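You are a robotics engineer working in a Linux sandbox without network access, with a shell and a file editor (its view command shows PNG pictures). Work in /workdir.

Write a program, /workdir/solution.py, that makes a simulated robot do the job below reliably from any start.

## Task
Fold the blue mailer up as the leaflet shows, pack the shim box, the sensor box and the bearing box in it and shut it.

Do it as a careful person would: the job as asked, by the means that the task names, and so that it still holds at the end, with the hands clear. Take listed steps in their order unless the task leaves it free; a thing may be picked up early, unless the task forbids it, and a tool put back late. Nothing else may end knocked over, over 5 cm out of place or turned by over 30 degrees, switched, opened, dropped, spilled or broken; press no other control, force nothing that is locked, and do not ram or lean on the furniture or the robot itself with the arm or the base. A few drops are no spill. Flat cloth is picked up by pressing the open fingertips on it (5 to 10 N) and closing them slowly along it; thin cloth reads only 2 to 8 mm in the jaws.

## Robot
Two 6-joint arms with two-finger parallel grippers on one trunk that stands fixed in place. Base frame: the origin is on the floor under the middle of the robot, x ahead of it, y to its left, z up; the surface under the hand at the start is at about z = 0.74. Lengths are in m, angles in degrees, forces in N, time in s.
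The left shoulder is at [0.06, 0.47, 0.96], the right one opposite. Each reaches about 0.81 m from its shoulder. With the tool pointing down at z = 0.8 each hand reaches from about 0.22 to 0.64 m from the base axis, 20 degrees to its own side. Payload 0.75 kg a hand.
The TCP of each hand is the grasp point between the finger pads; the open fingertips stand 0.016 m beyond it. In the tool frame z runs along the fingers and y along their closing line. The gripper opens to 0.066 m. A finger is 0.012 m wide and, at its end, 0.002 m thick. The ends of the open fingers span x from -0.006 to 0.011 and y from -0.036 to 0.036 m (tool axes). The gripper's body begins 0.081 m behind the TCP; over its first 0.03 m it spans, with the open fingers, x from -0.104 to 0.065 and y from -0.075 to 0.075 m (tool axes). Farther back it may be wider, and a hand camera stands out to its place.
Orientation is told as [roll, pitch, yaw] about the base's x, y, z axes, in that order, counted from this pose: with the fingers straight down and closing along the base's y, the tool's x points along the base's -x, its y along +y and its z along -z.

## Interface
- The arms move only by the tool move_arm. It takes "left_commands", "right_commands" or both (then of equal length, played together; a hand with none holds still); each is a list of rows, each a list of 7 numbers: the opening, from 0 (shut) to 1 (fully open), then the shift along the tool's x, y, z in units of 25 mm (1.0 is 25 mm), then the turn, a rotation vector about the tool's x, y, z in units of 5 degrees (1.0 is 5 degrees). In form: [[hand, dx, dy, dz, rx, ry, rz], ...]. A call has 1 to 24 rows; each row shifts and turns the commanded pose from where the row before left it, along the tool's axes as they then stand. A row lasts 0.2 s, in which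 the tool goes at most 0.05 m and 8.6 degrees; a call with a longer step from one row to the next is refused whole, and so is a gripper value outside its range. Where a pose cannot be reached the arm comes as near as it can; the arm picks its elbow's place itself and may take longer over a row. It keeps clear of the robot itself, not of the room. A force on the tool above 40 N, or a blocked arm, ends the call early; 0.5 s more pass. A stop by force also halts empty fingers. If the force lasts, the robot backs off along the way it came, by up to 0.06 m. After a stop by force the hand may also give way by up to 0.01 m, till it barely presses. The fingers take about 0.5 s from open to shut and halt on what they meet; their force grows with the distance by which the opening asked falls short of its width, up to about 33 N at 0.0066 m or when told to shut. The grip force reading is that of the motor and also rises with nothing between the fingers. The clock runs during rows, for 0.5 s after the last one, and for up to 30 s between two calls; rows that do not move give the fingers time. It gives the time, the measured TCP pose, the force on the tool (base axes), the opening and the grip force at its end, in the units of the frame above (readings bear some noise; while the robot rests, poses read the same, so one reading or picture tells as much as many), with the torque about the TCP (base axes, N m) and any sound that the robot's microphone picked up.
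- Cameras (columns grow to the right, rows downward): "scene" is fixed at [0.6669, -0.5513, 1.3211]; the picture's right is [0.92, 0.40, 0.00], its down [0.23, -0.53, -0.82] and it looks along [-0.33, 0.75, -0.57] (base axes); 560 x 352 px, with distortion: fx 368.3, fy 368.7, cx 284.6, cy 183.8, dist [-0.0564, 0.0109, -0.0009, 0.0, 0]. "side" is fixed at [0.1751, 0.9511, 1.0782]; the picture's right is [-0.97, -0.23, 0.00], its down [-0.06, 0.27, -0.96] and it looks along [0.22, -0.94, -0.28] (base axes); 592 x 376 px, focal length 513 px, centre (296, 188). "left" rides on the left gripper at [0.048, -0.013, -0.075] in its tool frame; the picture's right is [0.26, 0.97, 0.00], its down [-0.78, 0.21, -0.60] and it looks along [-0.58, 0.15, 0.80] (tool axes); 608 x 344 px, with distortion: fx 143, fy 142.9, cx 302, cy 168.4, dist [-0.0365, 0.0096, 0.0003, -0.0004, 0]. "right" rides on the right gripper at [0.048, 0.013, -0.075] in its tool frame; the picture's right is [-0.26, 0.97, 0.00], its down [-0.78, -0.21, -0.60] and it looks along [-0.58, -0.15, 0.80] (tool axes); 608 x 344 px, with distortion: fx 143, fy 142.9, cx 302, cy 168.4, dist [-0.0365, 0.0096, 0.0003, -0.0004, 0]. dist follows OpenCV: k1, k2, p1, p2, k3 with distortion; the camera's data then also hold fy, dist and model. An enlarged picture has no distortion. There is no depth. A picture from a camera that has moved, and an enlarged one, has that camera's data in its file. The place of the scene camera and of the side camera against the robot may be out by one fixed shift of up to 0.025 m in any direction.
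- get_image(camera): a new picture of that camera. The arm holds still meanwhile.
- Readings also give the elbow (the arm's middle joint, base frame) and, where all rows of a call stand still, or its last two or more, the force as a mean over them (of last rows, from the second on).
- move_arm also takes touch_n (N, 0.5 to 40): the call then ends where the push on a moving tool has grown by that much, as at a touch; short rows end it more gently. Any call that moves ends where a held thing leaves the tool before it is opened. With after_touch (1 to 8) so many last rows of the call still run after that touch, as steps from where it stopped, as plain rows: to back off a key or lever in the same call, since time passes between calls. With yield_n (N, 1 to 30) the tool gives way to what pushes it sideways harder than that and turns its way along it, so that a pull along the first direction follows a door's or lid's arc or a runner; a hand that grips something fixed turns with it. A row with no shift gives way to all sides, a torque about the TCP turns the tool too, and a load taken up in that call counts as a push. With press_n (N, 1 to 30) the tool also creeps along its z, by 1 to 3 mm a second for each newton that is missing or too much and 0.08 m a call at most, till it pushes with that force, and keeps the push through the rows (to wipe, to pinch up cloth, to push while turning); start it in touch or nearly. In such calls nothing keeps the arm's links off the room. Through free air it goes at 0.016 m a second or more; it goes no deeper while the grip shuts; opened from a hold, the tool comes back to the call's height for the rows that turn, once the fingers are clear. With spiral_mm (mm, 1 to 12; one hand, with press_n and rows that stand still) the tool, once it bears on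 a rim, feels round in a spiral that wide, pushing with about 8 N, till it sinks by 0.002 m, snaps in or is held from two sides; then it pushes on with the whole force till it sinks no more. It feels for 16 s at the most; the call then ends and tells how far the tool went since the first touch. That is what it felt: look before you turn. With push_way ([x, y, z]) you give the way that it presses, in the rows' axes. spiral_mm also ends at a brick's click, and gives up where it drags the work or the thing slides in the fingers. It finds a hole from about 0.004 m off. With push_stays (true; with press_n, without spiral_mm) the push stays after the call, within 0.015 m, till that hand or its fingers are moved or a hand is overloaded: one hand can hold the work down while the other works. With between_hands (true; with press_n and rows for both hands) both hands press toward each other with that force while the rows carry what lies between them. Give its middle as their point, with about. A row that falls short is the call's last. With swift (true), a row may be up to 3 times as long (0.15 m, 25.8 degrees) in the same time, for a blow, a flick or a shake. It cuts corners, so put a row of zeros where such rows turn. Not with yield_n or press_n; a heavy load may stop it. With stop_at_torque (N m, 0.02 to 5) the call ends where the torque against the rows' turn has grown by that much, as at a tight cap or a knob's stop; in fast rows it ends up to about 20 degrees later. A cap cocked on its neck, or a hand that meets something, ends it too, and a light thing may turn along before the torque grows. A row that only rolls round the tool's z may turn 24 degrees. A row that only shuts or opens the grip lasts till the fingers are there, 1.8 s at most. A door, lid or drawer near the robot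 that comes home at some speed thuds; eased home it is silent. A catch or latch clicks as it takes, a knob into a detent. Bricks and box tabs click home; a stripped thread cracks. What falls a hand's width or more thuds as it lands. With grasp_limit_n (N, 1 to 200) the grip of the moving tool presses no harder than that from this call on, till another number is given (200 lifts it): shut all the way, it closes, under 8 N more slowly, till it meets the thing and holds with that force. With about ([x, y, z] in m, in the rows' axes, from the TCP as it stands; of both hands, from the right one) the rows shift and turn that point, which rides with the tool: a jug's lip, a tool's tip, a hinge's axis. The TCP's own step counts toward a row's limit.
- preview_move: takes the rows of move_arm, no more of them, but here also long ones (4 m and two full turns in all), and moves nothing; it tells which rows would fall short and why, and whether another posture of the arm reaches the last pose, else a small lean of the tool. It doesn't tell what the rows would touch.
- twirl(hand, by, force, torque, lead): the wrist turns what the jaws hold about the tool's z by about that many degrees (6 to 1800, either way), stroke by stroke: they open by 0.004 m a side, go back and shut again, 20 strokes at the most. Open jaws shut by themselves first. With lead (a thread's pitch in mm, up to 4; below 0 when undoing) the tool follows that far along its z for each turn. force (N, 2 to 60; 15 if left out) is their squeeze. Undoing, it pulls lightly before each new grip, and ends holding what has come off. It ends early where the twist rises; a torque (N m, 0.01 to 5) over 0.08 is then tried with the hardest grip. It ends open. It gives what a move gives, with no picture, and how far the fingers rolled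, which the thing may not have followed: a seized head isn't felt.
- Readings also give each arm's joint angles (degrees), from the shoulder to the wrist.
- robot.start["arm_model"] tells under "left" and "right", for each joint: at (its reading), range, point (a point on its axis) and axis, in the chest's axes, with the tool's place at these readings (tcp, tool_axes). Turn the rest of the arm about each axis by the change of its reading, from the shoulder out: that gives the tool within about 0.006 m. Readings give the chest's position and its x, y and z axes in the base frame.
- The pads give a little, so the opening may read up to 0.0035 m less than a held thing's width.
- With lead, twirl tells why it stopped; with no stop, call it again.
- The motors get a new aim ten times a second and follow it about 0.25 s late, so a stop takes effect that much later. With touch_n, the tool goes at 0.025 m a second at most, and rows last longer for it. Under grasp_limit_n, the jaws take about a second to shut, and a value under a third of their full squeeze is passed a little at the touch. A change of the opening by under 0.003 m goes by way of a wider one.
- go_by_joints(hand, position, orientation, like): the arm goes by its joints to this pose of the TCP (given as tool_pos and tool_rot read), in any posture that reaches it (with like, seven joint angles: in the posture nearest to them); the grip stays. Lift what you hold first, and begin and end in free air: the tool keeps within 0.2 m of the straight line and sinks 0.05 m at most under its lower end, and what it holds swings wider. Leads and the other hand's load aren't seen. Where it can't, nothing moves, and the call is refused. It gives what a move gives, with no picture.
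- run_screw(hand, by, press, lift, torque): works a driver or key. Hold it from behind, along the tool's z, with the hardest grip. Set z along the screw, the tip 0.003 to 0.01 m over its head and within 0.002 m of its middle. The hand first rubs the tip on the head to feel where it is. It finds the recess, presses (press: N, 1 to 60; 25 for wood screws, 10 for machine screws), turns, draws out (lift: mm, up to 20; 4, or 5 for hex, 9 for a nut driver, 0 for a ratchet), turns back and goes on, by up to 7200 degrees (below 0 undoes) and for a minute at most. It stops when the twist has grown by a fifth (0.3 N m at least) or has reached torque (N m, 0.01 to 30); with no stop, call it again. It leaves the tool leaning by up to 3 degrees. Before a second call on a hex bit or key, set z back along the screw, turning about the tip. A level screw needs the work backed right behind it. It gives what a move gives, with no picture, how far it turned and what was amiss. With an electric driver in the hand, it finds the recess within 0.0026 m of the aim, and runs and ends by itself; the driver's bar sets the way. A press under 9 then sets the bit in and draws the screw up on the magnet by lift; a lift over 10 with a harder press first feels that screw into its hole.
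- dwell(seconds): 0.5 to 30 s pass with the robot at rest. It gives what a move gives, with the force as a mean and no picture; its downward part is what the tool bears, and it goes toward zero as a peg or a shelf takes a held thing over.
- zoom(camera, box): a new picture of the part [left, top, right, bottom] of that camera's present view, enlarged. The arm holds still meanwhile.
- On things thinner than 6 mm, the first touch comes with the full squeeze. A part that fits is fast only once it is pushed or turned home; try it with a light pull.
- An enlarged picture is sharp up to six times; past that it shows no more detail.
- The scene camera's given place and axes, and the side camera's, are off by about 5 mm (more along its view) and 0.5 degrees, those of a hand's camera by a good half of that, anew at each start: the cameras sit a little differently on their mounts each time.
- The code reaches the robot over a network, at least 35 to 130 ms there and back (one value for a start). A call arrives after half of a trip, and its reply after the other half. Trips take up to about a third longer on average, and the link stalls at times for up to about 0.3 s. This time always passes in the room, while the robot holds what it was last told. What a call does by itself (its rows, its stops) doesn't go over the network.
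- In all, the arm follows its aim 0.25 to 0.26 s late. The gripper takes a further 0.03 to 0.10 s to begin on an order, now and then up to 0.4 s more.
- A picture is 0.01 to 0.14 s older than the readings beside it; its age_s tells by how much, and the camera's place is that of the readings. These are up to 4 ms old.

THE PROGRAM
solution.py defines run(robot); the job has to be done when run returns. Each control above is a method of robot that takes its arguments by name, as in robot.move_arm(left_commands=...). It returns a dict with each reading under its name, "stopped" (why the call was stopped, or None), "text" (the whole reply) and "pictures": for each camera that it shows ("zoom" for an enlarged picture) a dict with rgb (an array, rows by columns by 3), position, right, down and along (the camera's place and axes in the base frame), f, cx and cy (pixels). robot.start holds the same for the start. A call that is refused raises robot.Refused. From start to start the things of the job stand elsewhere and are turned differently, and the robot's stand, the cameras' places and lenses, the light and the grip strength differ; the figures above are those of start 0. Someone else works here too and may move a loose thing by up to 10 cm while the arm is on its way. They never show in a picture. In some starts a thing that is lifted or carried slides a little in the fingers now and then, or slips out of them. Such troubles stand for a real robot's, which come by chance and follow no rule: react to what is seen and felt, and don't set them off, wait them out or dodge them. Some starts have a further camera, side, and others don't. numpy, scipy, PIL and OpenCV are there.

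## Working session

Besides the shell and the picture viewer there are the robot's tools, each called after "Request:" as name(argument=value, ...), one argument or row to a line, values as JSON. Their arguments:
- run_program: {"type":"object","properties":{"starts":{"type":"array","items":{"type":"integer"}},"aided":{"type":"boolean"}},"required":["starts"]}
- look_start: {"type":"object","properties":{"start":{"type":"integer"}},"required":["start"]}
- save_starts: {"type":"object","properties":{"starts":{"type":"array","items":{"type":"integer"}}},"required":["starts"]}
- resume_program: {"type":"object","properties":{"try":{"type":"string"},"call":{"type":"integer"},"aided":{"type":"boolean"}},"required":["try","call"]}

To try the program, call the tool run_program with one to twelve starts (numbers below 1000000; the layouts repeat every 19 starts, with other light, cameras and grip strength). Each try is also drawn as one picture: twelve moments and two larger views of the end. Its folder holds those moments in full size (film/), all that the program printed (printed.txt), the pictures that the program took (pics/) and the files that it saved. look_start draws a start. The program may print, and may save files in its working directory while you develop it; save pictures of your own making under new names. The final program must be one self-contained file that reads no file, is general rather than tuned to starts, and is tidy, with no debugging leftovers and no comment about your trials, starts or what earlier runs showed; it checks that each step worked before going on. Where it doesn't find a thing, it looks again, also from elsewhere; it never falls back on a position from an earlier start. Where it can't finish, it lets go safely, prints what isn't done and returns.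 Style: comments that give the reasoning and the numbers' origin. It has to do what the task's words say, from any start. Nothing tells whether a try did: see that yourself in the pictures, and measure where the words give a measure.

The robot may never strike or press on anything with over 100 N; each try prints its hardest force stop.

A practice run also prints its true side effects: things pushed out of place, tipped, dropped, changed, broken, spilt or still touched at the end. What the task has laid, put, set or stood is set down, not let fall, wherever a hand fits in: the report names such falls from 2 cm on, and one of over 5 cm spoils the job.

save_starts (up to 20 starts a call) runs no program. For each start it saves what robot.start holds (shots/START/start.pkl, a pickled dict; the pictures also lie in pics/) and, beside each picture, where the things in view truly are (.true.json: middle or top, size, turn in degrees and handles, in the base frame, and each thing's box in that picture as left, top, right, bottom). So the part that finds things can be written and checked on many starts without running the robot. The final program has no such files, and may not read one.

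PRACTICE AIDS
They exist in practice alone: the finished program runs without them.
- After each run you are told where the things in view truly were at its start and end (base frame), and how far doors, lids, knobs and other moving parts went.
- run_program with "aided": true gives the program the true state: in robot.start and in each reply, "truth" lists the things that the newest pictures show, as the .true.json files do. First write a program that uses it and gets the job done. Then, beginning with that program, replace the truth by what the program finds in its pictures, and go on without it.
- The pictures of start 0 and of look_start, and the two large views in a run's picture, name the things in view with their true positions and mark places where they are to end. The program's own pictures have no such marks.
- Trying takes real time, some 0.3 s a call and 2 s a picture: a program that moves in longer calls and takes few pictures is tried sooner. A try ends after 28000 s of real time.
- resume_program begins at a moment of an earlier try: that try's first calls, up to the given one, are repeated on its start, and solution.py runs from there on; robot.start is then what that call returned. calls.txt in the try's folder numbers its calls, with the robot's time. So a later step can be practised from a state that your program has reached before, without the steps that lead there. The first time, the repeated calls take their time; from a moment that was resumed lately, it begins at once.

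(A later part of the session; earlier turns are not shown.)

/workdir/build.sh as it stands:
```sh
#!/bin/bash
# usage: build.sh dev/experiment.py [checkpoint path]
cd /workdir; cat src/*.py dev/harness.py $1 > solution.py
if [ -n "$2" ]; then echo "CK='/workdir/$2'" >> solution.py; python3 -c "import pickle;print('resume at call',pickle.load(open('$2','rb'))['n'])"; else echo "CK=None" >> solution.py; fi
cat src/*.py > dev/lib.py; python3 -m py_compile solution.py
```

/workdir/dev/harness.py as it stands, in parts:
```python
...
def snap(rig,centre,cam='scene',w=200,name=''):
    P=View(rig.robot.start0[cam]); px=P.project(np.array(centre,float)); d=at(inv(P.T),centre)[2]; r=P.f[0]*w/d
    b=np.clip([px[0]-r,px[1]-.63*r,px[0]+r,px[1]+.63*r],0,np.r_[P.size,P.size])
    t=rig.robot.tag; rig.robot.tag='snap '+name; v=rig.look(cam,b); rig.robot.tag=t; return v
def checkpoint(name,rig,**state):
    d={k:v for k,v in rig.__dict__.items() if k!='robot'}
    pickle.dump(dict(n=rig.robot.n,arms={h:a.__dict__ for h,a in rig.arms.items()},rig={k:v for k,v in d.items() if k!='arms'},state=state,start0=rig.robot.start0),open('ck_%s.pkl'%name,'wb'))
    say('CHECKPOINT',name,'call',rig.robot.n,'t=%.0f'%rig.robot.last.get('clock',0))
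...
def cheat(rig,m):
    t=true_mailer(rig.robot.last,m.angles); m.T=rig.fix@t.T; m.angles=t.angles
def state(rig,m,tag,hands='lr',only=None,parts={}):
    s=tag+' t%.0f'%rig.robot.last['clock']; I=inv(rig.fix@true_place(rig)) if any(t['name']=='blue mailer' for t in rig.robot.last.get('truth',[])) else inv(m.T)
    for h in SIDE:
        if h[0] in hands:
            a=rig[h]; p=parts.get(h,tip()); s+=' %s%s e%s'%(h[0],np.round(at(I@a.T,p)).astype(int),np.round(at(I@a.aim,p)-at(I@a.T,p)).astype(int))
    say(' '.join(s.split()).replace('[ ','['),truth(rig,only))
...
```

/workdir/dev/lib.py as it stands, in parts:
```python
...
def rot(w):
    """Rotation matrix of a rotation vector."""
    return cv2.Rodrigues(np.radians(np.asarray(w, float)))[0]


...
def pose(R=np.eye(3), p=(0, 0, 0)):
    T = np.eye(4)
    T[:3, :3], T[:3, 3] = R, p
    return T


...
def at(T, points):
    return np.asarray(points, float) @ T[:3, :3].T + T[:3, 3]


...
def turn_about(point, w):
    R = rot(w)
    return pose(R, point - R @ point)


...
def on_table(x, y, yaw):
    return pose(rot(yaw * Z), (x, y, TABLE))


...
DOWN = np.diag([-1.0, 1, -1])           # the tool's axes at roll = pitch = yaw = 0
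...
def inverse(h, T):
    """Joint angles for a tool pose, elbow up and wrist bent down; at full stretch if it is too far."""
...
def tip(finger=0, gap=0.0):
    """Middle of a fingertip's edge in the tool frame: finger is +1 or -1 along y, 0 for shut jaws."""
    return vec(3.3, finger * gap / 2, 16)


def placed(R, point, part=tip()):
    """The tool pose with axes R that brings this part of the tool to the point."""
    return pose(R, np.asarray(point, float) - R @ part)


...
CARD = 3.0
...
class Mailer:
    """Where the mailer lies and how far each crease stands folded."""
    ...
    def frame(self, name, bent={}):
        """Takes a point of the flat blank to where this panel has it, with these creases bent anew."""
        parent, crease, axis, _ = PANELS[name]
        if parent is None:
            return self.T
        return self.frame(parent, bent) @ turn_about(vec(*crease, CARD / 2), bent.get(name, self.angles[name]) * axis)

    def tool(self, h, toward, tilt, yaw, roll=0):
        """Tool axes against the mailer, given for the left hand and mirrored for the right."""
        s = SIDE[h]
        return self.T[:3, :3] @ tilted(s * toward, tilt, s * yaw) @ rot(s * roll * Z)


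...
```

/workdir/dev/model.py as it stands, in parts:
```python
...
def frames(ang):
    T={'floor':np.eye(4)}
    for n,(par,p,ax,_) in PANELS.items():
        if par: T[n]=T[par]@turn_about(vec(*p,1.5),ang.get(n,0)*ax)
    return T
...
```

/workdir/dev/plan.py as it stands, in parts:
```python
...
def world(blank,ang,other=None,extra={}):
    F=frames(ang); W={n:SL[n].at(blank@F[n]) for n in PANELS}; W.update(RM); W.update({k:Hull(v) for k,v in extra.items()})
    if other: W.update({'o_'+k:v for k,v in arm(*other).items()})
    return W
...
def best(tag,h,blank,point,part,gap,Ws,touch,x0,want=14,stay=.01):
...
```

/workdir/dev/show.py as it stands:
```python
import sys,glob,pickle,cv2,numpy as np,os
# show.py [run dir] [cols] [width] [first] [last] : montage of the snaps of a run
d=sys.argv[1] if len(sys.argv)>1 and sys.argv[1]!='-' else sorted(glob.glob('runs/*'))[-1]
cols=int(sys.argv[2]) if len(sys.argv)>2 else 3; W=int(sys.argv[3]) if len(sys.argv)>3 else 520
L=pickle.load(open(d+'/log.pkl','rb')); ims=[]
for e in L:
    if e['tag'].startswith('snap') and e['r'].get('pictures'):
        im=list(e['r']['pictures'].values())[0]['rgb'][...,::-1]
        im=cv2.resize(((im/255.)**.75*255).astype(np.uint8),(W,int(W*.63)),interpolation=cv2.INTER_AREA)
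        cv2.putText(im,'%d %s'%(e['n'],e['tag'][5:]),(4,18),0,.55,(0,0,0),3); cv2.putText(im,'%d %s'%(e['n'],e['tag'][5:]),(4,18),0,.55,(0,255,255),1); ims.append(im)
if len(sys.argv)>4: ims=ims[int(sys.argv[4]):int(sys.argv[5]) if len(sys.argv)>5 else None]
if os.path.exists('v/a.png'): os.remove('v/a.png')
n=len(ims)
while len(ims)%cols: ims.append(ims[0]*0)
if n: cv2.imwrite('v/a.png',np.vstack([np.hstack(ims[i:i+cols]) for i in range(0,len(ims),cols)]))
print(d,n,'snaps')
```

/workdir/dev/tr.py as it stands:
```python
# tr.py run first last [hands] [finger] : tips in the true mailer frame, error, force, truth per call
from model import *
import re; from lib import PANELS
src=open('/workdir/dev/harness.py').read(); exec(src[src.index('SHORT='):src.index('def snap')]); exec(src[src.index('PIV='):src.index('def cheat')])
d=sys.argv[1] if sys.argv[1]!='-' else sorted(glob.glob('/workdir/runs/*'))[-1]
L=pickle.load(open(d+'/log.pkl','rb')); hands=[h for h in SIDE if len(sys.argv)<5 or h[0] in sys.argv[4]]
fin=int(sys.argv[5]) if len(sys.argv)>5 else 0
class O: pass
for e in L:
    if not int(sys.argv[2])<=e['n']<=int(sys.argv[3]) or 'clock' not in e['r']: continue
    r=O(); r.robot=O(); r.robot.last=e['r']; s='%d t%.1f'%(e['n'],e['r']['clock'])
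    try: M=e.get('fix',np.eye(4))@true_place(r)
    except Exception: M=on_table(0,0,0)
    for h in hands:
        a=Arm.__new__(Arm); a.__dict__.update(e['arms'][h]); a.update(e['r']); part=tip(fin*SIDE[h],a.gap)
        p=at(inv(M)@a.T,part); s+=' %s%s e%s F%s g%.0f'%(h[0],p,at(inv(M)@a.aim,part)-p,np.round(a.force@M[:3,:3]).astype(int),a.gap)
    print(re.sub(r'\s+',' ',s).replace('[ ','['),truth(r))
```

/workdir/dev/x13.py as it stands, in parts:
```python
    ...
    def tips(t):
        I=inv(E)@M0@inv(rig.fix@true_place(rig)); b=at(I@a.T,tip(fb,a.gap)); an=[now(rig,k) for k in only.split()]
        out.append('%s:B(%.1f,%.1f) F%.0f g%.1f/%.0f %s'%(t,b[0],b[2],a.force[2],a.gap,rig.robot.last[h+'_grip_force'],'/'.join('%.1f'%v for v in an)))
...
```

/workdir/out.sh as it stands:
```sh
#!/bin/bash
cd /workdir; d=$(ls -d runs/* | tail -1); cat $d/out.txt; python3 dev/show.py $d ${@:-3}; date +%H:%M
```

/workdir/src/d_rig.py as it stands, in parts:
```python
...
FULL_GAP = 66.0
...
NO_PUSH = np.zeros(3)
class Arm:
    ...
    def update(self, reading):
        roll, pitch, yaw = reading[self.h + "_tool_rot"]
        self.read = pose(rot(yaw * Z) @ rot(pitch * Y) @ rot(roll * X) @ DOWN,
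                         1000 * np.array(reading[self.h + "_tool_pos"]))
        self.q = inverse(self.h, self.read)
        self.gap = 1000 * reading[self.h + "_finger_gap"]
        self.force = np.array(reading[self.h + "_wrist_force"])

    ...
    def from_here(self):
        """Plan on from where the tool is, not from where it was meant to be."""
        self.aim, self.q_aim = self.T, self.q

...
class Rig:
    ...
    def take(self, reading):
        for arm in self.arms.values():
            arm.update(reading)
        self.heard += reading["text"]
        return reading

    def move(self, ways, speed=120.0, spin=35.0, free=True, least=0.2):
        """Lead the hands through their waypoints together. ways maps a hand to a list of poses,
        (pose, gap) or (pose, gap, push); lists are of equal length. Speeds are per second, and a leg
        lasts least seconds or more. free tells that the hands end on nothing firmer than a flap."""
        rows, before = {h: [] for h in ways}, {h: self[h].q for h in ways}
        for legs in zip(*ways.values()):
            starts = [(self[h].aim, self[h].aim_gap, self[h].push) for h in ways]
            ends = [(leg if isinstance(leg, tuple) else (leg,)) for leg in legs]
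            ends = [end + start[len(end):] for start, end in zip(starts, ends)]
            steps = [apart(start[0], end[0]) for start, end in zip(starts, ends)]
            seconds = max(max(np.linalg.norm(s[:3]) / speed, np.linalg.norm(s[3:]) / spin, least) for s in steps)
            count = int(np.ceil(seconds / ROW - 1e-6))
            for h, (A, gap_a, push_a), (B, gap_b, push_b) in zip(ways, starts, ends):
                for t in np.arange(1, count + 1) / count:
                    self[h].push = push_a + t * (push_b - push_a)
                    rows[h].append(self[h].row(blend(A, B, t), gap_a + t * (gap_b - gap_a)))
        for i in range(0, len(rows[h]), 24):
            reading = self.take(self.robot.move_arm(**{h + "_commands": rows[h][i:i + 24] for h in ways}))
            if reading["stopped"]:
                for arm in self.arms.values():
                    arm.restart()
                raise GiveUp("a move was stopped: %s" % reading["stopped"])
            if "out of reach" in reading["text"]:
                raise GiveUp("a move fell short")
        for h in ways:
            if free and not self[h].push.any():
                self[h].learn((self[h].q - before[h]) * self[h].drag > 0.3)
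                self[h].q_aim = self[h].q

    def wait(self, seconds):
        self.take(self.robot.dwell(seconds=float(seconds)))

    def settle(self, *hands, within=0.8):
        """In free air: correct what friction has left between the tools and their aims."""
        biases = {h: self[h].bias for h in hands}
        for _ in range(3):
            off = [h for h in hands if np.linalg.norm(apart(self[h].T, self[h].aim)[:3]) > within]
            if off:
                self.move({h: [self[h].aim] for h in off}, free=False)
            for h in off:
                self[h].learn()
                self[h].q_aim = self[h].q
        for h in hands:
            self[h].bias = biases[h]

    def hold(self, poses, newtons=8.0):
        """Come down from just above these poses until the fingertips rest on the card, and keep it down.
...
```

Request:
resume_program(
  try="022_start1",
  call=37,
  aided=true,
)

```text
start 1: the program ran to its end; ended at 141 s after 70 calls; force stops 0; side effects: none; picture: runs/028_start1/film.png
truly, at the start (base frame, m): blue mailer middle [0.298, -0.024, 0.741], turned -61.0 degrees; shim box middle [0.337, 0.45, 0.748], turned 135.0 degrees; blue mailer inside top [0.301, -0.022, 0.743], turned -61.0 degrees; sensor box middle [0.496, 0.313, 0.748], turned 99.0 degrees; bearing box middle [0.226, -0.379, 0.748], turned 143.0 degrees; blue mailer left lid wing middle [0.407, 0.16, 0.741], turned to 0.0 degrees (shut 90.0, open 0.0); blue mailer left back ear middle [0.323, 0.121, 0.741], turned to 0.0 degrees (shut 90.0, open 0.0); blue mailer right outer wall middle [0.36, -0.138, 0.741], turned to -0.0 degrees (shut 90.0, open 0.0); blue mailer right wall top middle [0.379, -0.173, 0.741], turned to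 0.0 degrees (shut 90.0, open 0.0); blue mailer right front ear middle [0.272, -0.169, 0.741], turned to -0.0 degrees (shut 90.0, open 0.0); blue mailer right back ear middle [0.433, -0.081, 0.741], turned to 0.0 degrees (shut 90.0, open 0.0); blue mailer left inner wall middle [0.198, 0.16, 0.741], turned to 0.0 degrees (shut 90.0, open 0.0); blue mailer right inner wall middle [0.398, -0.207, 0.741], turned to 0.0 degrees (shut 90.0, open 0.0); blue mailer front wall middle [0.216, -0.068, 0.741], turned to -0.0 degrees (shut 90.0, open 0.0); blue mailer left wall top middle [0.216, 0.125, 0.741], turned to 0.0 degrees (shut 90.0, open 0.0); blue mailer back wall middle [0.379, 0.021, 0.741], turned to -0.0 degrees (shut 90.0, open 0.0)
truly, at the end (base frame, m): blue mailer middle [0.337, -0.012, 0.742], turned -85.0 degrees; shim box middle [0.337, 0.45, 0.748], turned 135.0 degrees; blue mailer inside top [0.341, -0.011, 0.743], turned -85.0 degrees; sensor box middle [0.496, 0.313, 0.748], turned 99.0 degrees; bearing box middle [0.226, -0.379, 0.748], turned 143.0 degrees; blue mailer right inner wall middle [0.355, -0.22, 0.742], turned to 2.4 degrees (shut 90.0, open 0.0); blue mailer left inner wall middle [0.319, 0.197, 0.742], turned to 0.2 degrees (shut 90.0, open 0.0); blue mailer right wall top middle [0.351, -0.181, 0.742], turned to -1.5 degrees (shut 90.0, open 0.0); blue mailer left wall top middle [0.322, 0.158, 0.742], turned to -0.2 degrees (shut 90.0, open 0.0); blue mailer right outer wall middle [0.348, -0.141, 0.742], turned to 0.1 degrees (shut 90.0, open 0.0); blue mailer right front ear middle [0.255, -0.134, 0.742], turned to 0.0 degrees (shut 90.0, open 0.0); blue mailer left outer wall middle [0.326, 0.118, 0.742], turned to 0.1 degrees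 (shut 90.0, open 0.0); blue mailer left back ear middle [0.418, 0.111, 0.742], turned to 1.0 degrees (shut 90.0, open 0.0); blue mailer right back ear middle [0.438, -0.118, 0.745], turned to 7.4 degrees (shut 90.0, open 0.0); blue mailer left front ear middle [0.236, 0.095, 0.742], turned to 0.1 degrees (shut 90.0, open 0.0); blue mailer left lid wing middle [0.511, 0.113, 0.742], turned to 0.1 degrees (shut 90.0, open 0.0)
truly, parts that move: blue mailer left lid wing turns from 90 (shut) to 0 (open) degrees: 0 at the start, 0 to 0.1 on the way, 0.1 at the end; blue mailer left back ear turns from 90 (shut) to 0 (open) degrees: 0 at the start, 0 to 3.2 on the way, 1 at the end; blue mailer right outer wall turns from 90 (shut) to 0 (open) degrees: -0 at the start, -0.1 to 0.1 on the way, 0.1 at the end; blue mailer right wall top turns from 90 (shut) to 0 (open) degrees: 0 at the start, -1.5 to 4.3 on the way, -1.5 at the end; blue mailer right front ear turns from 90 (shut) to 0 (open) degrees: -0 at the start, -0 to -0 on the way, 0 at the end; blue mailer right back ear turns from 90 (shut) to 0 (open) degrees: 0 at the start, 0 to 24 on the way, 7.4 at the end; blue mailer left inner wall turns from 90 (shut) to 0 (open) degrees: 0 at the start, 0 to 8.8 on the way, 0.2 at the end; blue mailer right inner wall turns from 90 (shut) to 0 (open) degrees: 0 at the start, 0 to 19.1 on the way, 2.4 at the end
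```

```bash
cd /workdir && ./out.sh
```

```text
left Lin Ltop 3 6 37
    land:B(2.9,0.8) F12 g66.0/0 0.0/-0.0 | shut:B(-1.5,0.9) F8 g58.9/4 0.2/-0.2 | 2:B(-1.6,3.9) F9 g58.9/3 2.5/-0.2 | 5:B(-3.1,6.5) F11 g57.3/0 0.6/-0.5 | off:B(5.3,46.3) F-6 g66.0/0 0.3/-0.3
left Lin Ltop 5 8 46
    land:B(2.3,0.9) F8 g65.7/0 0.2/-0.1 | shut:B(-1.4,1.3) F8 g60.8/3 0.1/-0.1 | 2:B(-1.3,3.9) F13 g60.8/3 2.7/-0.2 | 5:B(-1.8,7.7) F12 g60.8/3 5.7/-0.2 | 9:B(-2.5,12.6) F12 g60.8/3 8.8/0.3 | 14:B(-6.0,16.0) F4 g56.7/0 0.1/-0.1 | off:B(0.0,59.5) F-5 g65.7/0 0.1/-0.1
left Lin Ltop 4 4 55
    land:B(3.9,1.2) F13 g65.1/0 0.4/-0.4 | shut:B(-1.6,0.8) F9 g58.0/4 0.2/-0.2 | 2:B(-1.8,3.9) F9 g57.3/4 2.7/-0.2 | off:B(4.2,43.7) F-5 g66.0/0 0.2/-0.2
left Lbe 3 8 62
    land:B(2.5,1.1) F7 g65.7/0 0.1 | shut:B(1.9,1.2) F10 g61.1/0 0.4 | 2:B(-1.0,3.7) F13 g57.3/4 3.2 | off:B(4.9,44.7) F-5 g66.0/0 1.0
right Rbe 5 10 70
    land:B(3.6,0.3) F13 g66.0/0 0.1 | shut:B(0.2,0.3) F12 g62.3/4 0.0 | 2:B(-0.0,2.3) F15 g62.0/4 2.3 | 5:B(-0.1,5.0) F17 g62.0/3 5.4 | 9:B(-0.7,8.8) F18 g61.7/6 9.6 | 14:B(-1.3,12.9) F18 g61.4/6 14.1 | 19:B(-2.5,17.2) F16 g61.1/4 18.8 | 24:B(-4.1,21.4) F15 g60.8/3 23.9 | held:B(-4.3,21.4) F15 g60.5/3 24.0 | off:B(-2.2,63.4) F-5 g66.0/0 7.4
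right Rin Rtop 7 10 86
    land:B(3.9,0.5) F13 g65.7/0 0.1/-0.1 | shut:B(-0.6,0.5) F16 g59.8/5 0.2/-0.2 | 2:B(-0.6,3.2) F15 g59.8/5 2.7/-0.4 | 5:B(-0.7,7.0) F14 g59.8/5 5.6/-0.4 | 9:B(-1.5,11.4) F16 g59.8/5 9.1/-0.2 | 14:B(-4.5,15.2) F10 g57.3/0 0.2/-0.2 | off:B(1.3,54.5) F-6 g66.0/0 0.2/-0.2
right Rin Rtop 5 8 95
    land:B(2.2,0.3) F11 g65.7/0 0.2/-0.2 | shut:B(-0.9,0.3) F9 g61.4/4 0.2/-0.2 | 2:B(-1.0,3.2) F12 g61.4/3 2.7/-0.2 | 5:B(-1.3,6.7) F10 g61.4/4 5.3/-0.2 | 9:B(-1.6,11.8) F10 g61.4/3 8.7/0.4 | 14:B(-2.5,17.6) F11 g61.4/3 12.0/1.8 | 19:B(-4.2,23.5) F10 g61.4/3 14.2/4.3 | 24:B(-6.1,28.8) F14 g61.4/3 19.1/4.3 | off:B(-5.6,67.1) F-4 g64.5/0 2.4/-1.5
runs/028_start1 0 snaps
07:22
```

```bash
cd /workdir && python3 - <<'E'
p='src/e_fold.py'; s=open(p).read()
s=s[:s.index('def pry')]+'''def lift_edge(rig, h, edge, length, tilt, angle, seconds, newtons):
    """Raise a flat flap by its cut edge and keep it up till its crease has taken a set; tells whether
    it stayed up. edge is a frame at the foot of the edge, with x outward. One fingertip lands on the
    table just outside, closes on the edge with a limited force, and rises with it by friction. The
    other finger either stands on the card behind the crease (tilt None) or hovers over the flap."""
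    arm, clear, axis = rig[h], 3.0, edge[:3, 1]
    lean = np.degrees(2.8 / FULL_GAP) if tilt is None else tilt
    R = max((edge[:3, :3] @ rot(lean * Y) @ rot(yaw * Z) @ DOWN for yaw in (90, -90)),
            key=lambda R: -abs(inverse(h, placed(R, edge[:3, 3]))[5]))
    finger = np.sign(R[:, 1] @ edge[:3, 0])

    def to(z):
        return placed(R, at(edge, (clear, 0, z)), tip(finger, FULL_GAP))
    rig.move({h: [(to(35), FULL_GAP)]}, 200, 50)
    rig.move({h: [to(8)]}, 60)
    rig.settle(h, within=1.5)
    rig.move({h: [to(-2)]}, 15, free=False)
    arm.from_here()
    T, shut = arm.T, FULL_GAP - 14
    if tilt is None:
        arm.part, arm.drag, arm.push = tip(-finger, FULL_GAP), np.zeros(6), -10 * Z
        pivot = at(T, arm.part)
        T = pose(p=-clear / 2 * edge[:3, 0]) @ T
        rig.move({h: [(turn_about(pivot, 0.5 * axis) @ T, shut)] + [turn_about(pivot, 0.5 * axis) @ T] * 4},
                 free=False, squeeze=newtons)
        way = [turn_about(pivot, -a * length / (FULL_GAP - clear) * axis) @ T for a in np.linspace(0, angle, 9)[1:]]
    else:
        shut = FULL_GAP - 22
        rig.move({h: [(T, shut)] + [T] * 6}, free=False, squeeze=newtons)
        way = [turn_about(at(edge, (-length, 0, CARD / 2)), -a * axis) @ T for a in np.linspace(0, angle, 9)[1:]]
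    try:
        rig.move({h: way}, 20, 10, free=False)
        if arm.gap > shut + 2:
            rig.wait(seconds)
    except GiveUp:
        pass
    held = arm.gap > shut + 2
    arm.from_here()
    arm.part, arm.push = tip(), NO_PUSH
    rig.move({h: [(arm.aim, FULL_GAP), pose(p=15 * Z + 6 * edge[:3, 0]) @ arm.aim]}, 60, free=False, least=0.4)
    return held
'''
open(p,'w').write(s)
p='src/d_rig.py'; s=open(p).read()
s=s.replace("free=True, least=0.2):","free=True, least=0.2, squeeze=None):")
s=s.replace('''            reading = self.take(self.robot.move_arm(**{h + "_commands": rows[h][i:i + 24] for h in ways}))
''','''            order = {h + "_commands": rows[h][i:i + 24] for h in ways}
            if squeeze:
                order["grasp_limit_n"] = squeeze
            reading = self.take(self.robot.move_arm(**order))
''')
s=s.replace("free=False)\n        for h in poses:","free=False)\n        for h in poses:")
open(p,'w').write(s)
E
cat > dev/x8.py <<'E'
def experiment(rig,m):
    d=m; m=Mailer(np.eye(4)); m.__dict__.update(d)
    h='left'; a=rig[h]; part=tip(1,66); P={h:part}
    grip=placed(m.tool('right',-45,22,-52),at(m.T,(-42,10,CARD+1.5)))
    rig.move({'right':[(pose(p=60*Z)@grip,0)]},200,50); rig.hold({'right':grip},10); cheat(rig,m); state(rig,m,'held')
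    for attempt in range(3):
        ok=lift_edge(rig,h,m.T@pose(rot(90*Z),(92,142.5,0)),52.5,None,24,5,5.5); state(rig,m,'lifted %d'%ok,'l',parts=P)
        if ok: break
    else: return
    cheat(rig,m)
    def to(th,r,y,tilt,roll,toward=-90,z=0): return placed(m.tool(h,toward,tilt,toward+90,roll),at(m.frame('back wall',{'back wall':th}),(56.5+r,y,z)),part)
    rig.move({h:[to(0,48,155,30,0,z=25),to(0,48,152,60,0,z=10),to(0,48,150,60,0,z=3)]},80); rig.settle(h); state(rig,m,'before','l',parts=P)
    checkpoint('pried',rig,m=m.__dict__)
    for y in (130,110,95,80):
        rig.move({h:[to(0,50,y,60,0,z=3)]},30,free=False); state(rig,m,'in %d'%y,'l',parts=P)
    snap(rig,at(m.T,(80,80,40)),'side',200)
    for th,tilt,roll,toward in ((12,65,5,-90),(25,72,20,-95),(40,75,35,-100),(60,76,55,-100),(80,74,75,-96),(95,72,90,-95)):
        rig.move({h:[to(th,53,78,tilt,roll,toward)]},30,20,free=False); state(rig,m,'th %d'%th,parts=P)
        if th in (40,95): snap(rig,at(m.T,(80,80,40)),'side',200); snap(rig,at(m.T,(80,0,40)),'scene',250)
    for i in range(3): rig.wait(4); state(rig,m,'wait',parts=P)
    checkpoint('b95',rig,m=m.__dict__)
E
./build.sh dev/x8.py runs/022_start1/ck_shifted.pkl
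```

```text
resume at call 37
```

Request:
resume_program(
  try="022_start1",
  call=37,
  aided=true,
)

```text
start 1: the program ran to its end; ended at 105 s after 33 calls; force stops 0; side effects: spares box is still touched; spares box back is still touched; spares box left back ear is still touched; spares box left inner is still touched; picture: runs/029_start1/film.png
truly, at the start (base frame, m): blue mailer middle [0.298, -0.024, 0.741], turned -61.0 degrees; shim box middle [0.337, 0.45, 0.748], turned 135.0 degrees; blue mailer inside top [0.301, -0.022, 0.743], turned -61.0 degrees; sensor box middle [0.496, 0.313, 0.748], turned 99.0 degrees; bearing box middle [0.226, -0.379, 0.748], turned 143.0 degrees; blue mailer left lid wing middle [0.407, 0.16, 0.741], turned to 0.0 degrees (shut 90.0, open 0.0); blue mailer left back ear middle [0.323, 0.121, 0.741], turned to 0.0 degrees (shut 90.0, open 0.0); blue mailer right outer wall middle [0.36, -0.138, 0.741], turned to -0.0 degrees (shut 90.0, open 0.0); blue mailer right wall top middle [0.379, -0.173, 0.741], turned to 0.0 degrees (shut 90.0, open 0.0); blue mailer right front ear middle [0.272, -0.169, 0.741], turned to -0.0 degrees (shut 90.0, open 0.0); blue mailer right back ear middle [0.433, -0.081, 0.741], turned to 0.0 degrees (shut 90.0, open 0.0); blue mailer left inner wall middle [0.198, 0.16, 0.741], turned to 0.0 degrees (shut 90.0, open 0.0); blue mailer right inner wall middle [0.398, -0.207, 0.741], turned to 0.0 degrees (shut 90.0, open 0.0); blue mailer front wall middle [0.216, -0.068, 0.741], turned to -0.0 degrees (shut 90.0, open 0.0); blue mailer left wall top middle [0.216, 0.125, 0.741], turned to 0.0 degrees (shut 90.0, open 0.0); blue mailer back wall middle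 [0.379, 0.021, 0.741], turned to -0.0 degrees (shut 90.0, open 0.0)
truly, at the end (base frame, m): blue mailer middle [0.332, -0.003, 0.759], turned -86.0 degrees; shim box middle [0.337, 0.45, 0.748], turned 135.0 degrees; blue mailer inside top [0.335, -0.003, 0.761], turned -86.0 degrees; sensor box middle [0.496, 0.313, 0.748], turned 99.0 degrees; bearing box middle [0.226, -0.379, 0.748], turned 143.0 degrees; blue mailer left back ear middle [0.391, 0.115, 0.809], turned to 19.0 degrees (shut 90.0, open 0.0); blue mailer front wall middle [0.242, -0.01, 0.742], turned to 17.5 degrees (shut 90.0, open 0.0); blue mailer left outer wall middle [0.322, 0.127, 0.759], turned to -0.1 degrees (shut 90.0, open 0.0); blue mailer left wall top middle [0.32, 0.166, 0.759], turned to -1.5 degrees (shut 90.0, open 0.0); blue mailer back wall middle [0.407, 0.002, 0.805], turned to 36.4 degrees (shut 90.0, open 0.0); blue mailer left lid wing middle [0.452, 0.115, 0.879], turned to 0.2 degrees (shut 90.0, open 0.0); blue mailer left front ear middle [0.235, 0.105, 0.742], turned to 0.1 degrees (shut 90.0, open 0.0); blue mailer left inner wall middle [0.317, 0.206, 0.758], turned to -0.1 degrees (shut 90.0, open 0.0); blue mailer right front ear middle [0.252, -0.124, 0.742], turned to 0.1 degrees (shut 90.0, open 0.0); blue mailer right outer wall middle [0.341, -0.133, 0.76], turned to 2.8 degrees (shut 90.0, open 0.0); blue mailer lid middle [0.461, 0.006, 0.879], turned to 0.1 degrees (shut 90.0, open 0.0)
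truly, parts that move: blue mailer left lid wing turns from 90 (shut) to 0 (open) degrees: 0 at the start, 0 to 0.2 on the way, 0.2 at the end; blue mailer left back ear turns from 90 (shut) to 0 (open) degrees: 0 at the start, 0 to 23.5 on the way, 19 at the end; blue mailer right outer wall turns from 90 (shut) to 0 (open) degrees: -0 at the start, -0 to 2.8 on the way, 2.8 at the end; blue mailer right wall top turns from 90 (shut) to 0 (open) degrees: 0 at the start, 0 to 0.3 on the way, 0.3 at the end; blue mailer right front ear turns from 90 (shut) to 0 (open) degrees: -0 at the start, -0 to 0.1 on the way, 0.1 at the end; blue mailer right back ear turns from 90 (shut) to 0 (open) degrees: 0 at the start, 0 to 0.1 on the way, 0.1 at the end; blue mailer left inner wall turns from 90 (shut) to 0 (open) degrees: 0 at the start, -0.7 to 0.2 on the way, -0.1 at the end; blue mailer right inner wall turns from 90 (shut) to 0 (open) degrees: 0 at the start, 0 to 0 on the way, -0 at the end
```

```bash
cd /workdir && ./out.sh
```

```text
held t54 l[5 342 220] e[0 0 0] r[-42 10 4] e[0 0 0] M(335,-3,0 y5 t0)
lifted 1 t72 l[91 152 39] e[1 -3 0] M(335,-4,0 y4 t0) Lbe=8
before t77 l[103 150 2] e[1 0 1] M(335,-4,0 y4 t0) Lbe=8
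CHECKPOINT pried call 52 t=77
in 130 t79 l[106 129 4] e[0 1 -1] M(335,-4,0 y4 t0) Lbe=10
in 110 t80 l[107 110 3] e[0 0 0] M(335,-4,0 y4 t0) Lbe=18
in 95 t81 l[108 98 2] e[-1 -2 1] M(335,-4,1 y4 t0) Lbe=23
in 80 t82 l[111 88 3] e[-6 -6 0] M(335,-4,2 y4 t1) F=1 lid=-3 Lbe=24
th 12 t84 l[110 85 8] e[-3 -5 3] r[-42 10 5] e[0 0 0] M(336,-5,4 y4 t3) F=3 lid=-6 Lbe=19
th 25 t85 l[107 85 20] e[-3 -4 3] r[-41 10 5] e[0 0 -1] M(335,-5,7 y4 t6) F=6 B=5 Lbe=13 Lout=1 Rout=1
th 40 t87 l[105 85 32] e[-7 -5 2] r[-41 11 6] e[0 0 -1] M(335,-5,10 y4 t10) F=10 B=8 Lbe=12 Lout=1 Rout=2
th 60 t88 l[98 86 43] e[-11 -7 4] r[-39 10 7] e[0 0 -2] M(334,-4,15 y4 t15) F=15 B=10 Lbe=15 Lout=2 Rout=2
th 80 t90 l[88 88 52] e[-15 -10 1] r[-37 10 8] e[1 -1 -4] M(332,-3,20 y4 t20) F=20 B=10 Lbe=22 Ltop=-1 Lin=-1 Rout=3
th 95 t92 l[82 88 59] e[-21 -10 -4] r[-36 10 8] e[1 -1 -4] M(332,-3,18 y4 t18) F=18 B=34 Lbe=20 Ltop=-2 Rout=3
wait t96 l[81 88 58] e[-21 -11 -4] r[-36 10 8] e[1 -1 -3] M(332,-3,18 y4 t17) F=18 B=36 Lbe=19 Ltop=-2 Rout=3
wait t101 l[81 88 58] e[-20 -11 -4] r[-36 10 8] e[1 -1 -3] M(332,-3,17 y4 t17) F=17 B=36 Lbe=19 Ltop=-2 Rout=3
wait t105 l[81 88 58] e[-20 -11 -4] r[-36 11 8] e[2 -1 -3] M(332,-3,18 y4 t18) F=18 B=36 Lbe=19 Ltop=-2 Rout=3
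CHECKPOINT b95 call 70 t=105
runs/029_start1 5 snaps
07:27
```

```bash
cd /workdir && python3 dev/tr.py - 52 70 lr 1 | cut -c1-200
```

```text
52 t77.3 l[103.3 150.2 2.5] e[1.2 -0.3 0.7] F[2 -1 -5] g66 r[-41.9 10. 4.3] e[0.3 0.2 0.1] F[0 0 10] g0 M(335,-4,0 y4 t0) Lbe=8
53 t78.7 l[106.3 128.6 3.8] e[0.2 1.3 -0.6] F[-6 4 5] g66 r[-41.9 10. 4.3] e[0.3 0.2 0.1] F[1 1 9] g0 M(335,-4,0 y4 t0) Lbe=10
54 t80.0 l[106.9 109.8 2.8] e[-0.4 0.2 0.2] F[-5 5 4] g66 r[-41.9 10. 4.3] e[0.3 0.2 0.1] F[0 0 9] g0 M(335,-4,0 y4 t0) Lbe=18
55 t81.3 l[107.7 97.5 2.5] e[-1.4 -2.5 0.5] F[-7 6 4] g66 r[-42.1 10. 4.2] e[0.3 0.2 0.2] F[0 -1 10] g0 M(335,-4,1 y4 t0) Lbe=23
56 t82.5 l[110.8 87.7 2.5] e[-5.7 -5.8 0.5] F[-6 9 6] g66 r[-42. 10. 4.4] e[-0.4 0.6 0. ] F[1 0 11] g0 M(335,-4,2 y4 t1) F=1 lid=-3 Lbe=24
58 t83.5 l[110.4 85.5 7.7] e[-3.4 -5.3 3.3] F[1 1 1] g66 r[-42.1 10.3 4.9] e[-0.5 0.4 -0.5] F[-1 -2 12] g0 M(336,-5,4 y4 t3) F=3 lid=-6 Lbe=19
59 t85.1 l[107.4 84.5 19.9] e[-3.2 -4.3 2.6] F[-6 5 4] g66 r[-41.4 10.4 5.4] e[-0.4 0.3 -1. ] F[-2 -2 12] g0 M(335,-5,7 y4 t6) F=6 B=5 Lbe=13 Lout=1 Rout=1
60 t86.7 l[104.9 84.7 32.2] e[-6.7 -4.7 2.2] F[-4 5 2] g66 r[-40.8 10.5 5.9] e[-0. 0.3 -1.5] F[-1 -2 16] g0 M(335,-5,10 y4 t10) F=10 B=8 Lbe=12 Lout=1 Rout=2
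63 t88.5 l[97.7 86.1 43.1] e[-11. -7.3 3.5] F[9 -4 -11] g66 r[-39.1 10.3 6.9] e[0.3 -0. -2.5] F[-2 -3 16] g0 M(334,-4,15 y4 t15) F=15 B=10 Lbe=15 Lout=2 Rout=2
64 t90.1 l[88.3 87.9 52.4] e[-15.3 -10.4 1.1] F[11 -3 -10] g66 r[-36.8 10.4 8.2] e[1.1 -0.8 -3.8] F[-2 -3 17] g0 M(332,-3,20 y4 t20) F=20 B=10 Lbe=22 Ltop=-1 Lin=-1 Rout=3
65 t91.5 l[81.6 87.5 58.5] e[-21.4 -10.2 -4.1] F[11 -1 -6] g66 r[-36. 10.5 7.9] e[1.1 -0.8 -3.5] F[0 -1 14] g0 M(332,-3,18 y4 t18) F=18 B=34 Lbe=20 Ltop=-2 Rout=3
68 t96.2 l[81.1 87.7 58.2] e[-20.5 -10.7 -3.8] F[8 1 -5] g66 r[-36. 10.3 7.7] e[1.4 -0.9 -3.3] F[-2 -1 14] g0 M(332,-3,18 y4 t17) F=18 B=36 Lbe=19 Ltop=-2 Rout=3
69 t100.7 l[80.8 87.7 58.3] e[-20.1 -10.8 -3.9] F[7 2 -4] g66 r[-36.1 10.5 7.7] e[1.5 -1. -3.3] F[-3 -3 15] g0 M(332,-3,17 y4 t17) F=17 B=36 Lbe=19 Ltop=-2 Rout=3
70 t105.3 l[80.6 87.9 58.3] e[-19.9 -11. -3.9] F[6 2 -4] g66 r[-36.1 10.5 7.7] e[1.6 -1. -3.3] F[-2 -2 15] g0 M(332,-3,18 y4 t18) F=18 B=36 Lbe=19 Ltop=-2 Rout=3
```

View /workdir/v/a.png

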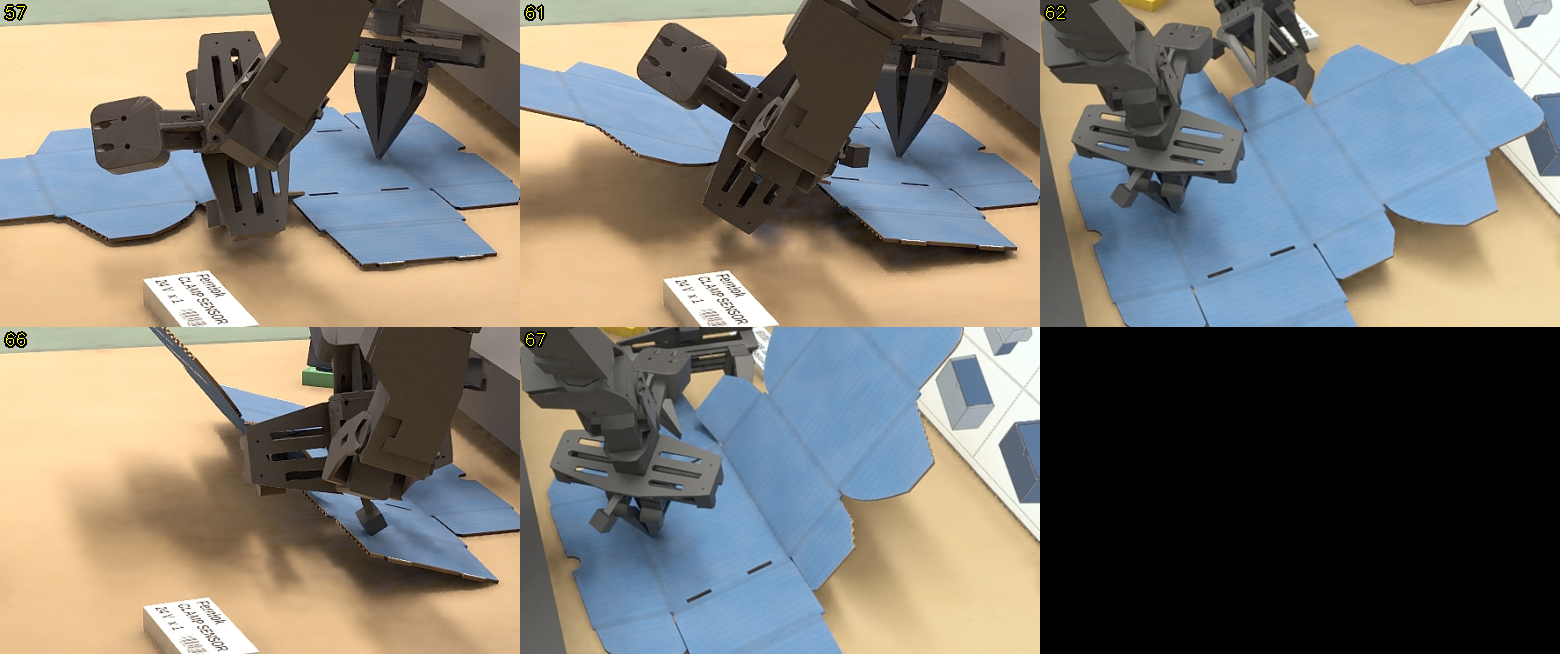

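```bash
cd /workdir
cd dev && sed -n 22,99p model.py && cat p2.py | head -60
```

```text
def start(n): return pickle.load(open('/workdir/shots/%d/start.pkl'%n,'rb'))
def true_things(n):
    T={}
    for f in glob.glob('/workdir/shots/%d/pics/*.true.json'%n):
        for t in json.load(open(f))['things']: T[t['name']]=t
    return T
def true_blank(n):
    m=true_things(n)['blue mailer']; return on_table(1000*m['centre'][0],1000*m['centre'][1],m['yaw']+90)

def _sym(p): return p+[(x,-y) for x,y in p[::-1]]
PANELS={'floor':(None,None,None,_sym([(-56.5,93.2),(56.5,93.2)])),
 'F':('floor',(-56.5,0),Y,_sym([(-129.5,90),(-56.5,90)])),
 'B':('floor',(56.5,0),-Y,_sym([(56.5,90),(129.5,90)])),
 'lid':('B',(129.5,0),-Y,_sym([(129.5,82.5),(239.3,82.5)])),
 'tuck':('lid',(239.3,0),-Y,_sym([(239.3,77.7),(283.5,77.7),(299,71.3),(305.5,55.7)]))}
for _n,_s in (('L',1),('R',-1)):
    _m=lambda p:[(x,_s*y) for x,y in p][::_s]
    _ear=[(60,90),(60,138),(64.5,142.5),(111.5,142.5),(125.5,117),(127,90)]
    PANELS[_n+'be']=('B',(0,90*_s),_s*X,_m(_ear)); PANELS[_n+'fe']=('F',(0,90*_s),_s*X,_m([(-x,y) for x,y in _ear[::-1]]))
    PANELS[_n+'wing']=('lid',(0,82.2*_s),_s*X,_m([(131.5,82.5),(137.6,104),(148.8,120),(178.5,146.2),(210.5,146.2),(232,82.5)]))
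    PANELS[_n+'out']=('floor',(0,93.2*_s),_s*X,_m([(-58,93.2),(-58,166.2),(58,166.2),(58,93.2)]))
    PANELS[_n+'top']=(_n+'out',(0,166.2*_s),_s*X,_m([(-53.7,166.2),(-53.7,173.1),(53.7,173.1),(53.7,166.2)]))
    PANELS[_n+'in']=(_n+'top',(0,173.1*_s),_s*X,_m([(-53.7,173.1),(-51,245),(51,245),(53.7,173.1)]))
def frames(ang):
    T={'floor':np.eye(4)}
    for n,(par,p,ax,_) in PANELS.items():
        if par: T[n]=T[par]@turn_about(vec(*p,1.5),ang.get(n,0)*ax)
    return T
def slab(n): p=np.array(PANELS[n][3],float); return np.vstack([np.c_[p,np.full(len(p),z)] for z in (0,3)])
def gjk(A,B):
    """distance between convex hulls (Frank-Wolfe / Gilbert); 0 if they meet"""
    from scipy.optimize import nnls
    M=np.vstack([np.c_[A.T,-B.T],np.r_[np.ones(len(A)),np.zeros(len(B))]*1e4,np.r_[np.zeros(len(A)),np.ones(len(B))]*1e4])
    return nnls(M,vec(0,0,0,1e4,1e4),maxiter=2000)[1]
def arm_parts(h,T,gap):
    P={k:at(T,v) for k,v in hand_parts(h,gap).items()}
    e,w,_=links(h,inverse(h,T)); u=unit(w-e); a=unit(np.cross(u,Z)); b=np.cross(u,a)
    P['forearm']=np.array([c+28*(i*a+j*b) for c in (e,w+20*u) for i in (1,-1) for j in (1,-1)])
    return P
ROOM={'table':box((0,900),(-700,700),(700,740)),'plate':box((-200,172),(-620,620),(783,835)),
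      'leaflet':np.vstack([box((640,800),(-250,320),(740,)),box((760,),(-250,320),(1020,))])}
def clear(h,T,gap,blank,ang,other=None,skip=(),lim=12):
    """list of (distance, hand part, thing) below lim"""
    H=arm_parts(h,T,gap); O=dict(ROOM); F=frames(ang)
    O.update({n:at(blank@F[n],slab(n)) for n in PANELS})
    if other is not None: O.update({'o_'+k:v for k,v in arm_parts(*other).items()})
    out=[]
    for a,A in H.items():
        for b,Bp in O.items():
            if b in skip or (a,b) in skip: continue
            if (np.maximum(A.min(0)-Bp.max(0),Bp.min(0)-A.max(0))>lim).any(): continue
            c=A.mean(0); d=gjk(A-c,Bp-c)
            if d<lim: out.append((round(d,1),a,b))
    return sorted(out)
def report(tag,h,T,gap,blank,ang,other=None,skip=(),lim=8):
    print(tag,'slack %.0f'%slack(h,T),'q',np.round(inverse(h,T)).astype(int),' '.join('%s/%s:%.0f'%(a.replace('finger','f'),b,d) for d,a,b in clear(h,T,gap,blank,ang,other,skip,lim)))
def sketch(items,blank,ang,dirs=((200,25),(90,0),(180,0),(180,89)),size=380,span=520,centre=(0,0,70)):
    """painter's-algorithm orthographic views; items = [(h,T,gap)]"""
    S=[(at(blank@frames(ang)[n],slab(n)),(230,160,90)) for n in PANELS]
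    for it in items:
        if isinstance(it,np.ndarray): S.append((it,(80,200,80))); continue
        h,T,gap=it; S+=[(v,(90,90,200) if h=='left' else (90,170,170)) for v in arm_parts(h,T,gap).values()]
    S.append((ROOM['plate'].clip((100,-300,0),(999,300,999)),(120,120,120)))
    ims=[]; c=at(blank,centre)
    for az,el in dirs:
        w=blank[:3,:3]@vec(cosd(az)*cosd(el),sind(az)*cosd(el),sind(el)); r=unit(np.cross(Z,w)); u=np.cross(w,r); k=size/span
        im=np.full((size,size,3),255,np.uint8); zb=np.full((size,size),-1e9); gx,gy=np.meshgrid(np.arange(size),np.arange(size))
        for P,col in S:
            if col==(120,120,120) and w[0]<-.3 and el<60: continue
            Q=np.c_[(P-c)@r*k+size/2,size/2-(P-c)@u*k,(P-c)@w*k]; hull=ConvexHull(Q)
            for s,eq in zip(hull.simplices,hull.equations):
                if eq[2]<1e-3: continue
                m=np.zeros((size,size),np.uint8); cv2.fillConvexPoly(m,np.int32(np.round(Q[s,:2])),1); m=m>0
                d=np.clip(-(eq[0]*gx+eq[1]*gy+eq[3])/eq[2],Q[s,2].min(),Q[s,2].max()); m&=d>zb; zb[m]=d[m]
                im[m]=np.clip(np.array(col)*(0.65+0.3*eq[2]-0.2*eq[1]+.15*eq[0]),0,255)
        if el==0: cv2.line(im,(0,int(size/2+centre[2]*k)),(size,int(size/2+centre[2]*k)),(0,0,0),1)
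        ims.append(im)
    return np.hstack(ims)
from plan import *
blank=on_table(325,0,0); items=[]
Th=placed(tool(blank,'right',-45,22,-52),at(blank,(-42,10,5)))
h='left'
for th,roll,tilt,toward,gap,ear,y in ((0,0,60,-90,66,36,85),(12,5,62,-90,66,28,76),(30,25,62,-90,66,25,76),(60,55,62,-90,66,18,76),(90,85,60,-90,66,5,76),(105,95,55,-90,66,5,76),(125,110,55,-95,50,5,76),(150,125,50,-100,35,5,76)):
    ang=dict(B=th,Lbe=ear); P=at(blank@frames(ang)['B'],(56.5+55,y,0 if th else 2.5))
    W=world(blank,ang,('right',Th,0) if th<110 else None); t=[('tip+1',b) for b in ('B','Lbe','table','lid','Lwing')]
    T=placed(tool(blank,h,toward,tilt,toward+90,roll),P,tip(1,gap)); show('%d'%th,h,T,gap,W,t)
    x=[toward,tilt,toward+90-roll]; best('      opt from %s'%x,h,blank,P,tip(1,gap),gap,W,t,x,want=10,stay=.03)
```

```bash
cd /workdir/dev && cat > p3.py <<'E'
from plan import *
blank=on_table(335,0,0); part=tip(1,66)
def fork(th,tilt,roll,toward): return placed(tool(blank,'left',toward,tilt,toward+90,roll),at(blank@frames(dict(B=th))['B'],(56.5+53,86,0)),part)
path=((40,75,35,-100),(60,76,55,-100),(80,74,75,-96),(90,73,85,-95),(100,71,94,-95))
for p in ((5,-10),(-10,-10),(-20,-10)):
  for last in (80,90,100):
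    Ws=[world(blank,dict(B=t[0],Lbe=20),('left',fork(*t),66)) for t in path if t[0]<=last and t[0]>=last-25]
    best('%s %d'%(p,last),'right',blank,at(blank,(*p,4.5)),tip(),0,Ws,[('tip+1','floor'),('tip-1','floor')],(-30,22,-30),want=12)
E
python3 p3.py
```

```text
(5, -10) 80 [  3  15 -54] slack 21 q [ 64  49  74 -17  53  20] tip+1/table:3 tip-1/table:4
(5, -10) 80 [  3  15 -54] slack 21 q [ 64  49  74 -17  53  20] tip+1/table:3 tip-1/table:4 rail/lid:11
(5, -10) 90 [  7  31 -83] slack 21 q [ 70  49  78 -39  53  11] tip+1/table:3 tip-1/table:4
(5, -10) 90 [  7  31 -83] slack 21 q [ 70  49  78 -39  53  11] tip+1/table:3 tip-1/table:4
(5, -10) 100 [  5  35 -85] slack 21 q [ 72  49  80 -45  52  15] tip+1/table:3 tip-1/table:4
(5, -10) 100 [  5  35 -85] slack 21 q [ 72  49  80 -45  52  15] tip+1/table:3 tip-1/table:4
(5, -10) 100 [  5  35 -85] slack 21 q [ 72  49  80 -45  52  15] tip+1/table:3 tip-1/table:4 rail/lid:12
(-10, -10) 80 [-10   7 -50] slack 22 q [62 48 74 -7 54 16] tip+1/table:4 tip-1/table:4
(-10, -10) 80 [-10   7 -50] slack 22 q [62 48 74 -7 54 16] tip+1/table:4 tip-1/table:4 rail/lid:11 bracket/lid:12
(-10, -10) 90 [ 11  18 -56] slack 21 q [ 67  49  74 -22  55  23] tip+1/table:3 tip-1/table:4 bracket/o_f-1:12
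(-10, -10) 90 [ 11  18 -56] slack 21 q [ 67  49  74 -22  55  23] tip+1/table:3 tip-1/table:4 rail/lid:11
(-10, -10) 100 [  3  26 -87] slack 23 q [ 70  47  81 -34  49   4] tip+1/table:3 tip-1/table:4
(-10, -10) 100 [  3  26 -87] slack 23 q [ 70  47  81 -34  49   4] tip+1/table:3 tip-1/table:4
(-10, -10) 100 [  3  26 -87] slack 23 q [ 70  47  81 -34  49   4] tip+1/table:3 tip-1/table:4 rail/lid:11
(-20, -10) 80 [-50   4 -51] slack 22 q [61 48 74 -1 55 11] tip+1/table:4 tip-1/table:4
(-20, -10) 80 [-50   4 -51] slack 22 q [61 48 74 -1 55 11] tip+1/table:4 tip-1/table:4 rail/lid:11 bracket/lid:12
(-20, -10) 90 [  6  12 -51] slack 22 q [ 66  48  75 -14  54  22] tip+1/table:4 tip-1/table:4
(-20, -10) 90 [  6  12 -51] slack 22 q [ 66  48  75 -14  54  22] tip+1/table:4 tip-1/table:4 rail/lid:11 bracket/lid:12
(-20, -10) 100 [ 16  26 -74] slack 20 q [ 71  50  74 -31  59  14] tip+1/table:3 tip-1/table:4
(-20, -10) 100 [ 16  26 -74] slack 20 q [ 71  50  74 -31  59  14] tip+1/table:3 tip-1/table:4
(-20, -10) 100 [ 16  26 -74] slack 20 q [ 71  50  74 -31  59  14] tip+1/table:3 tip-1/table:4
```

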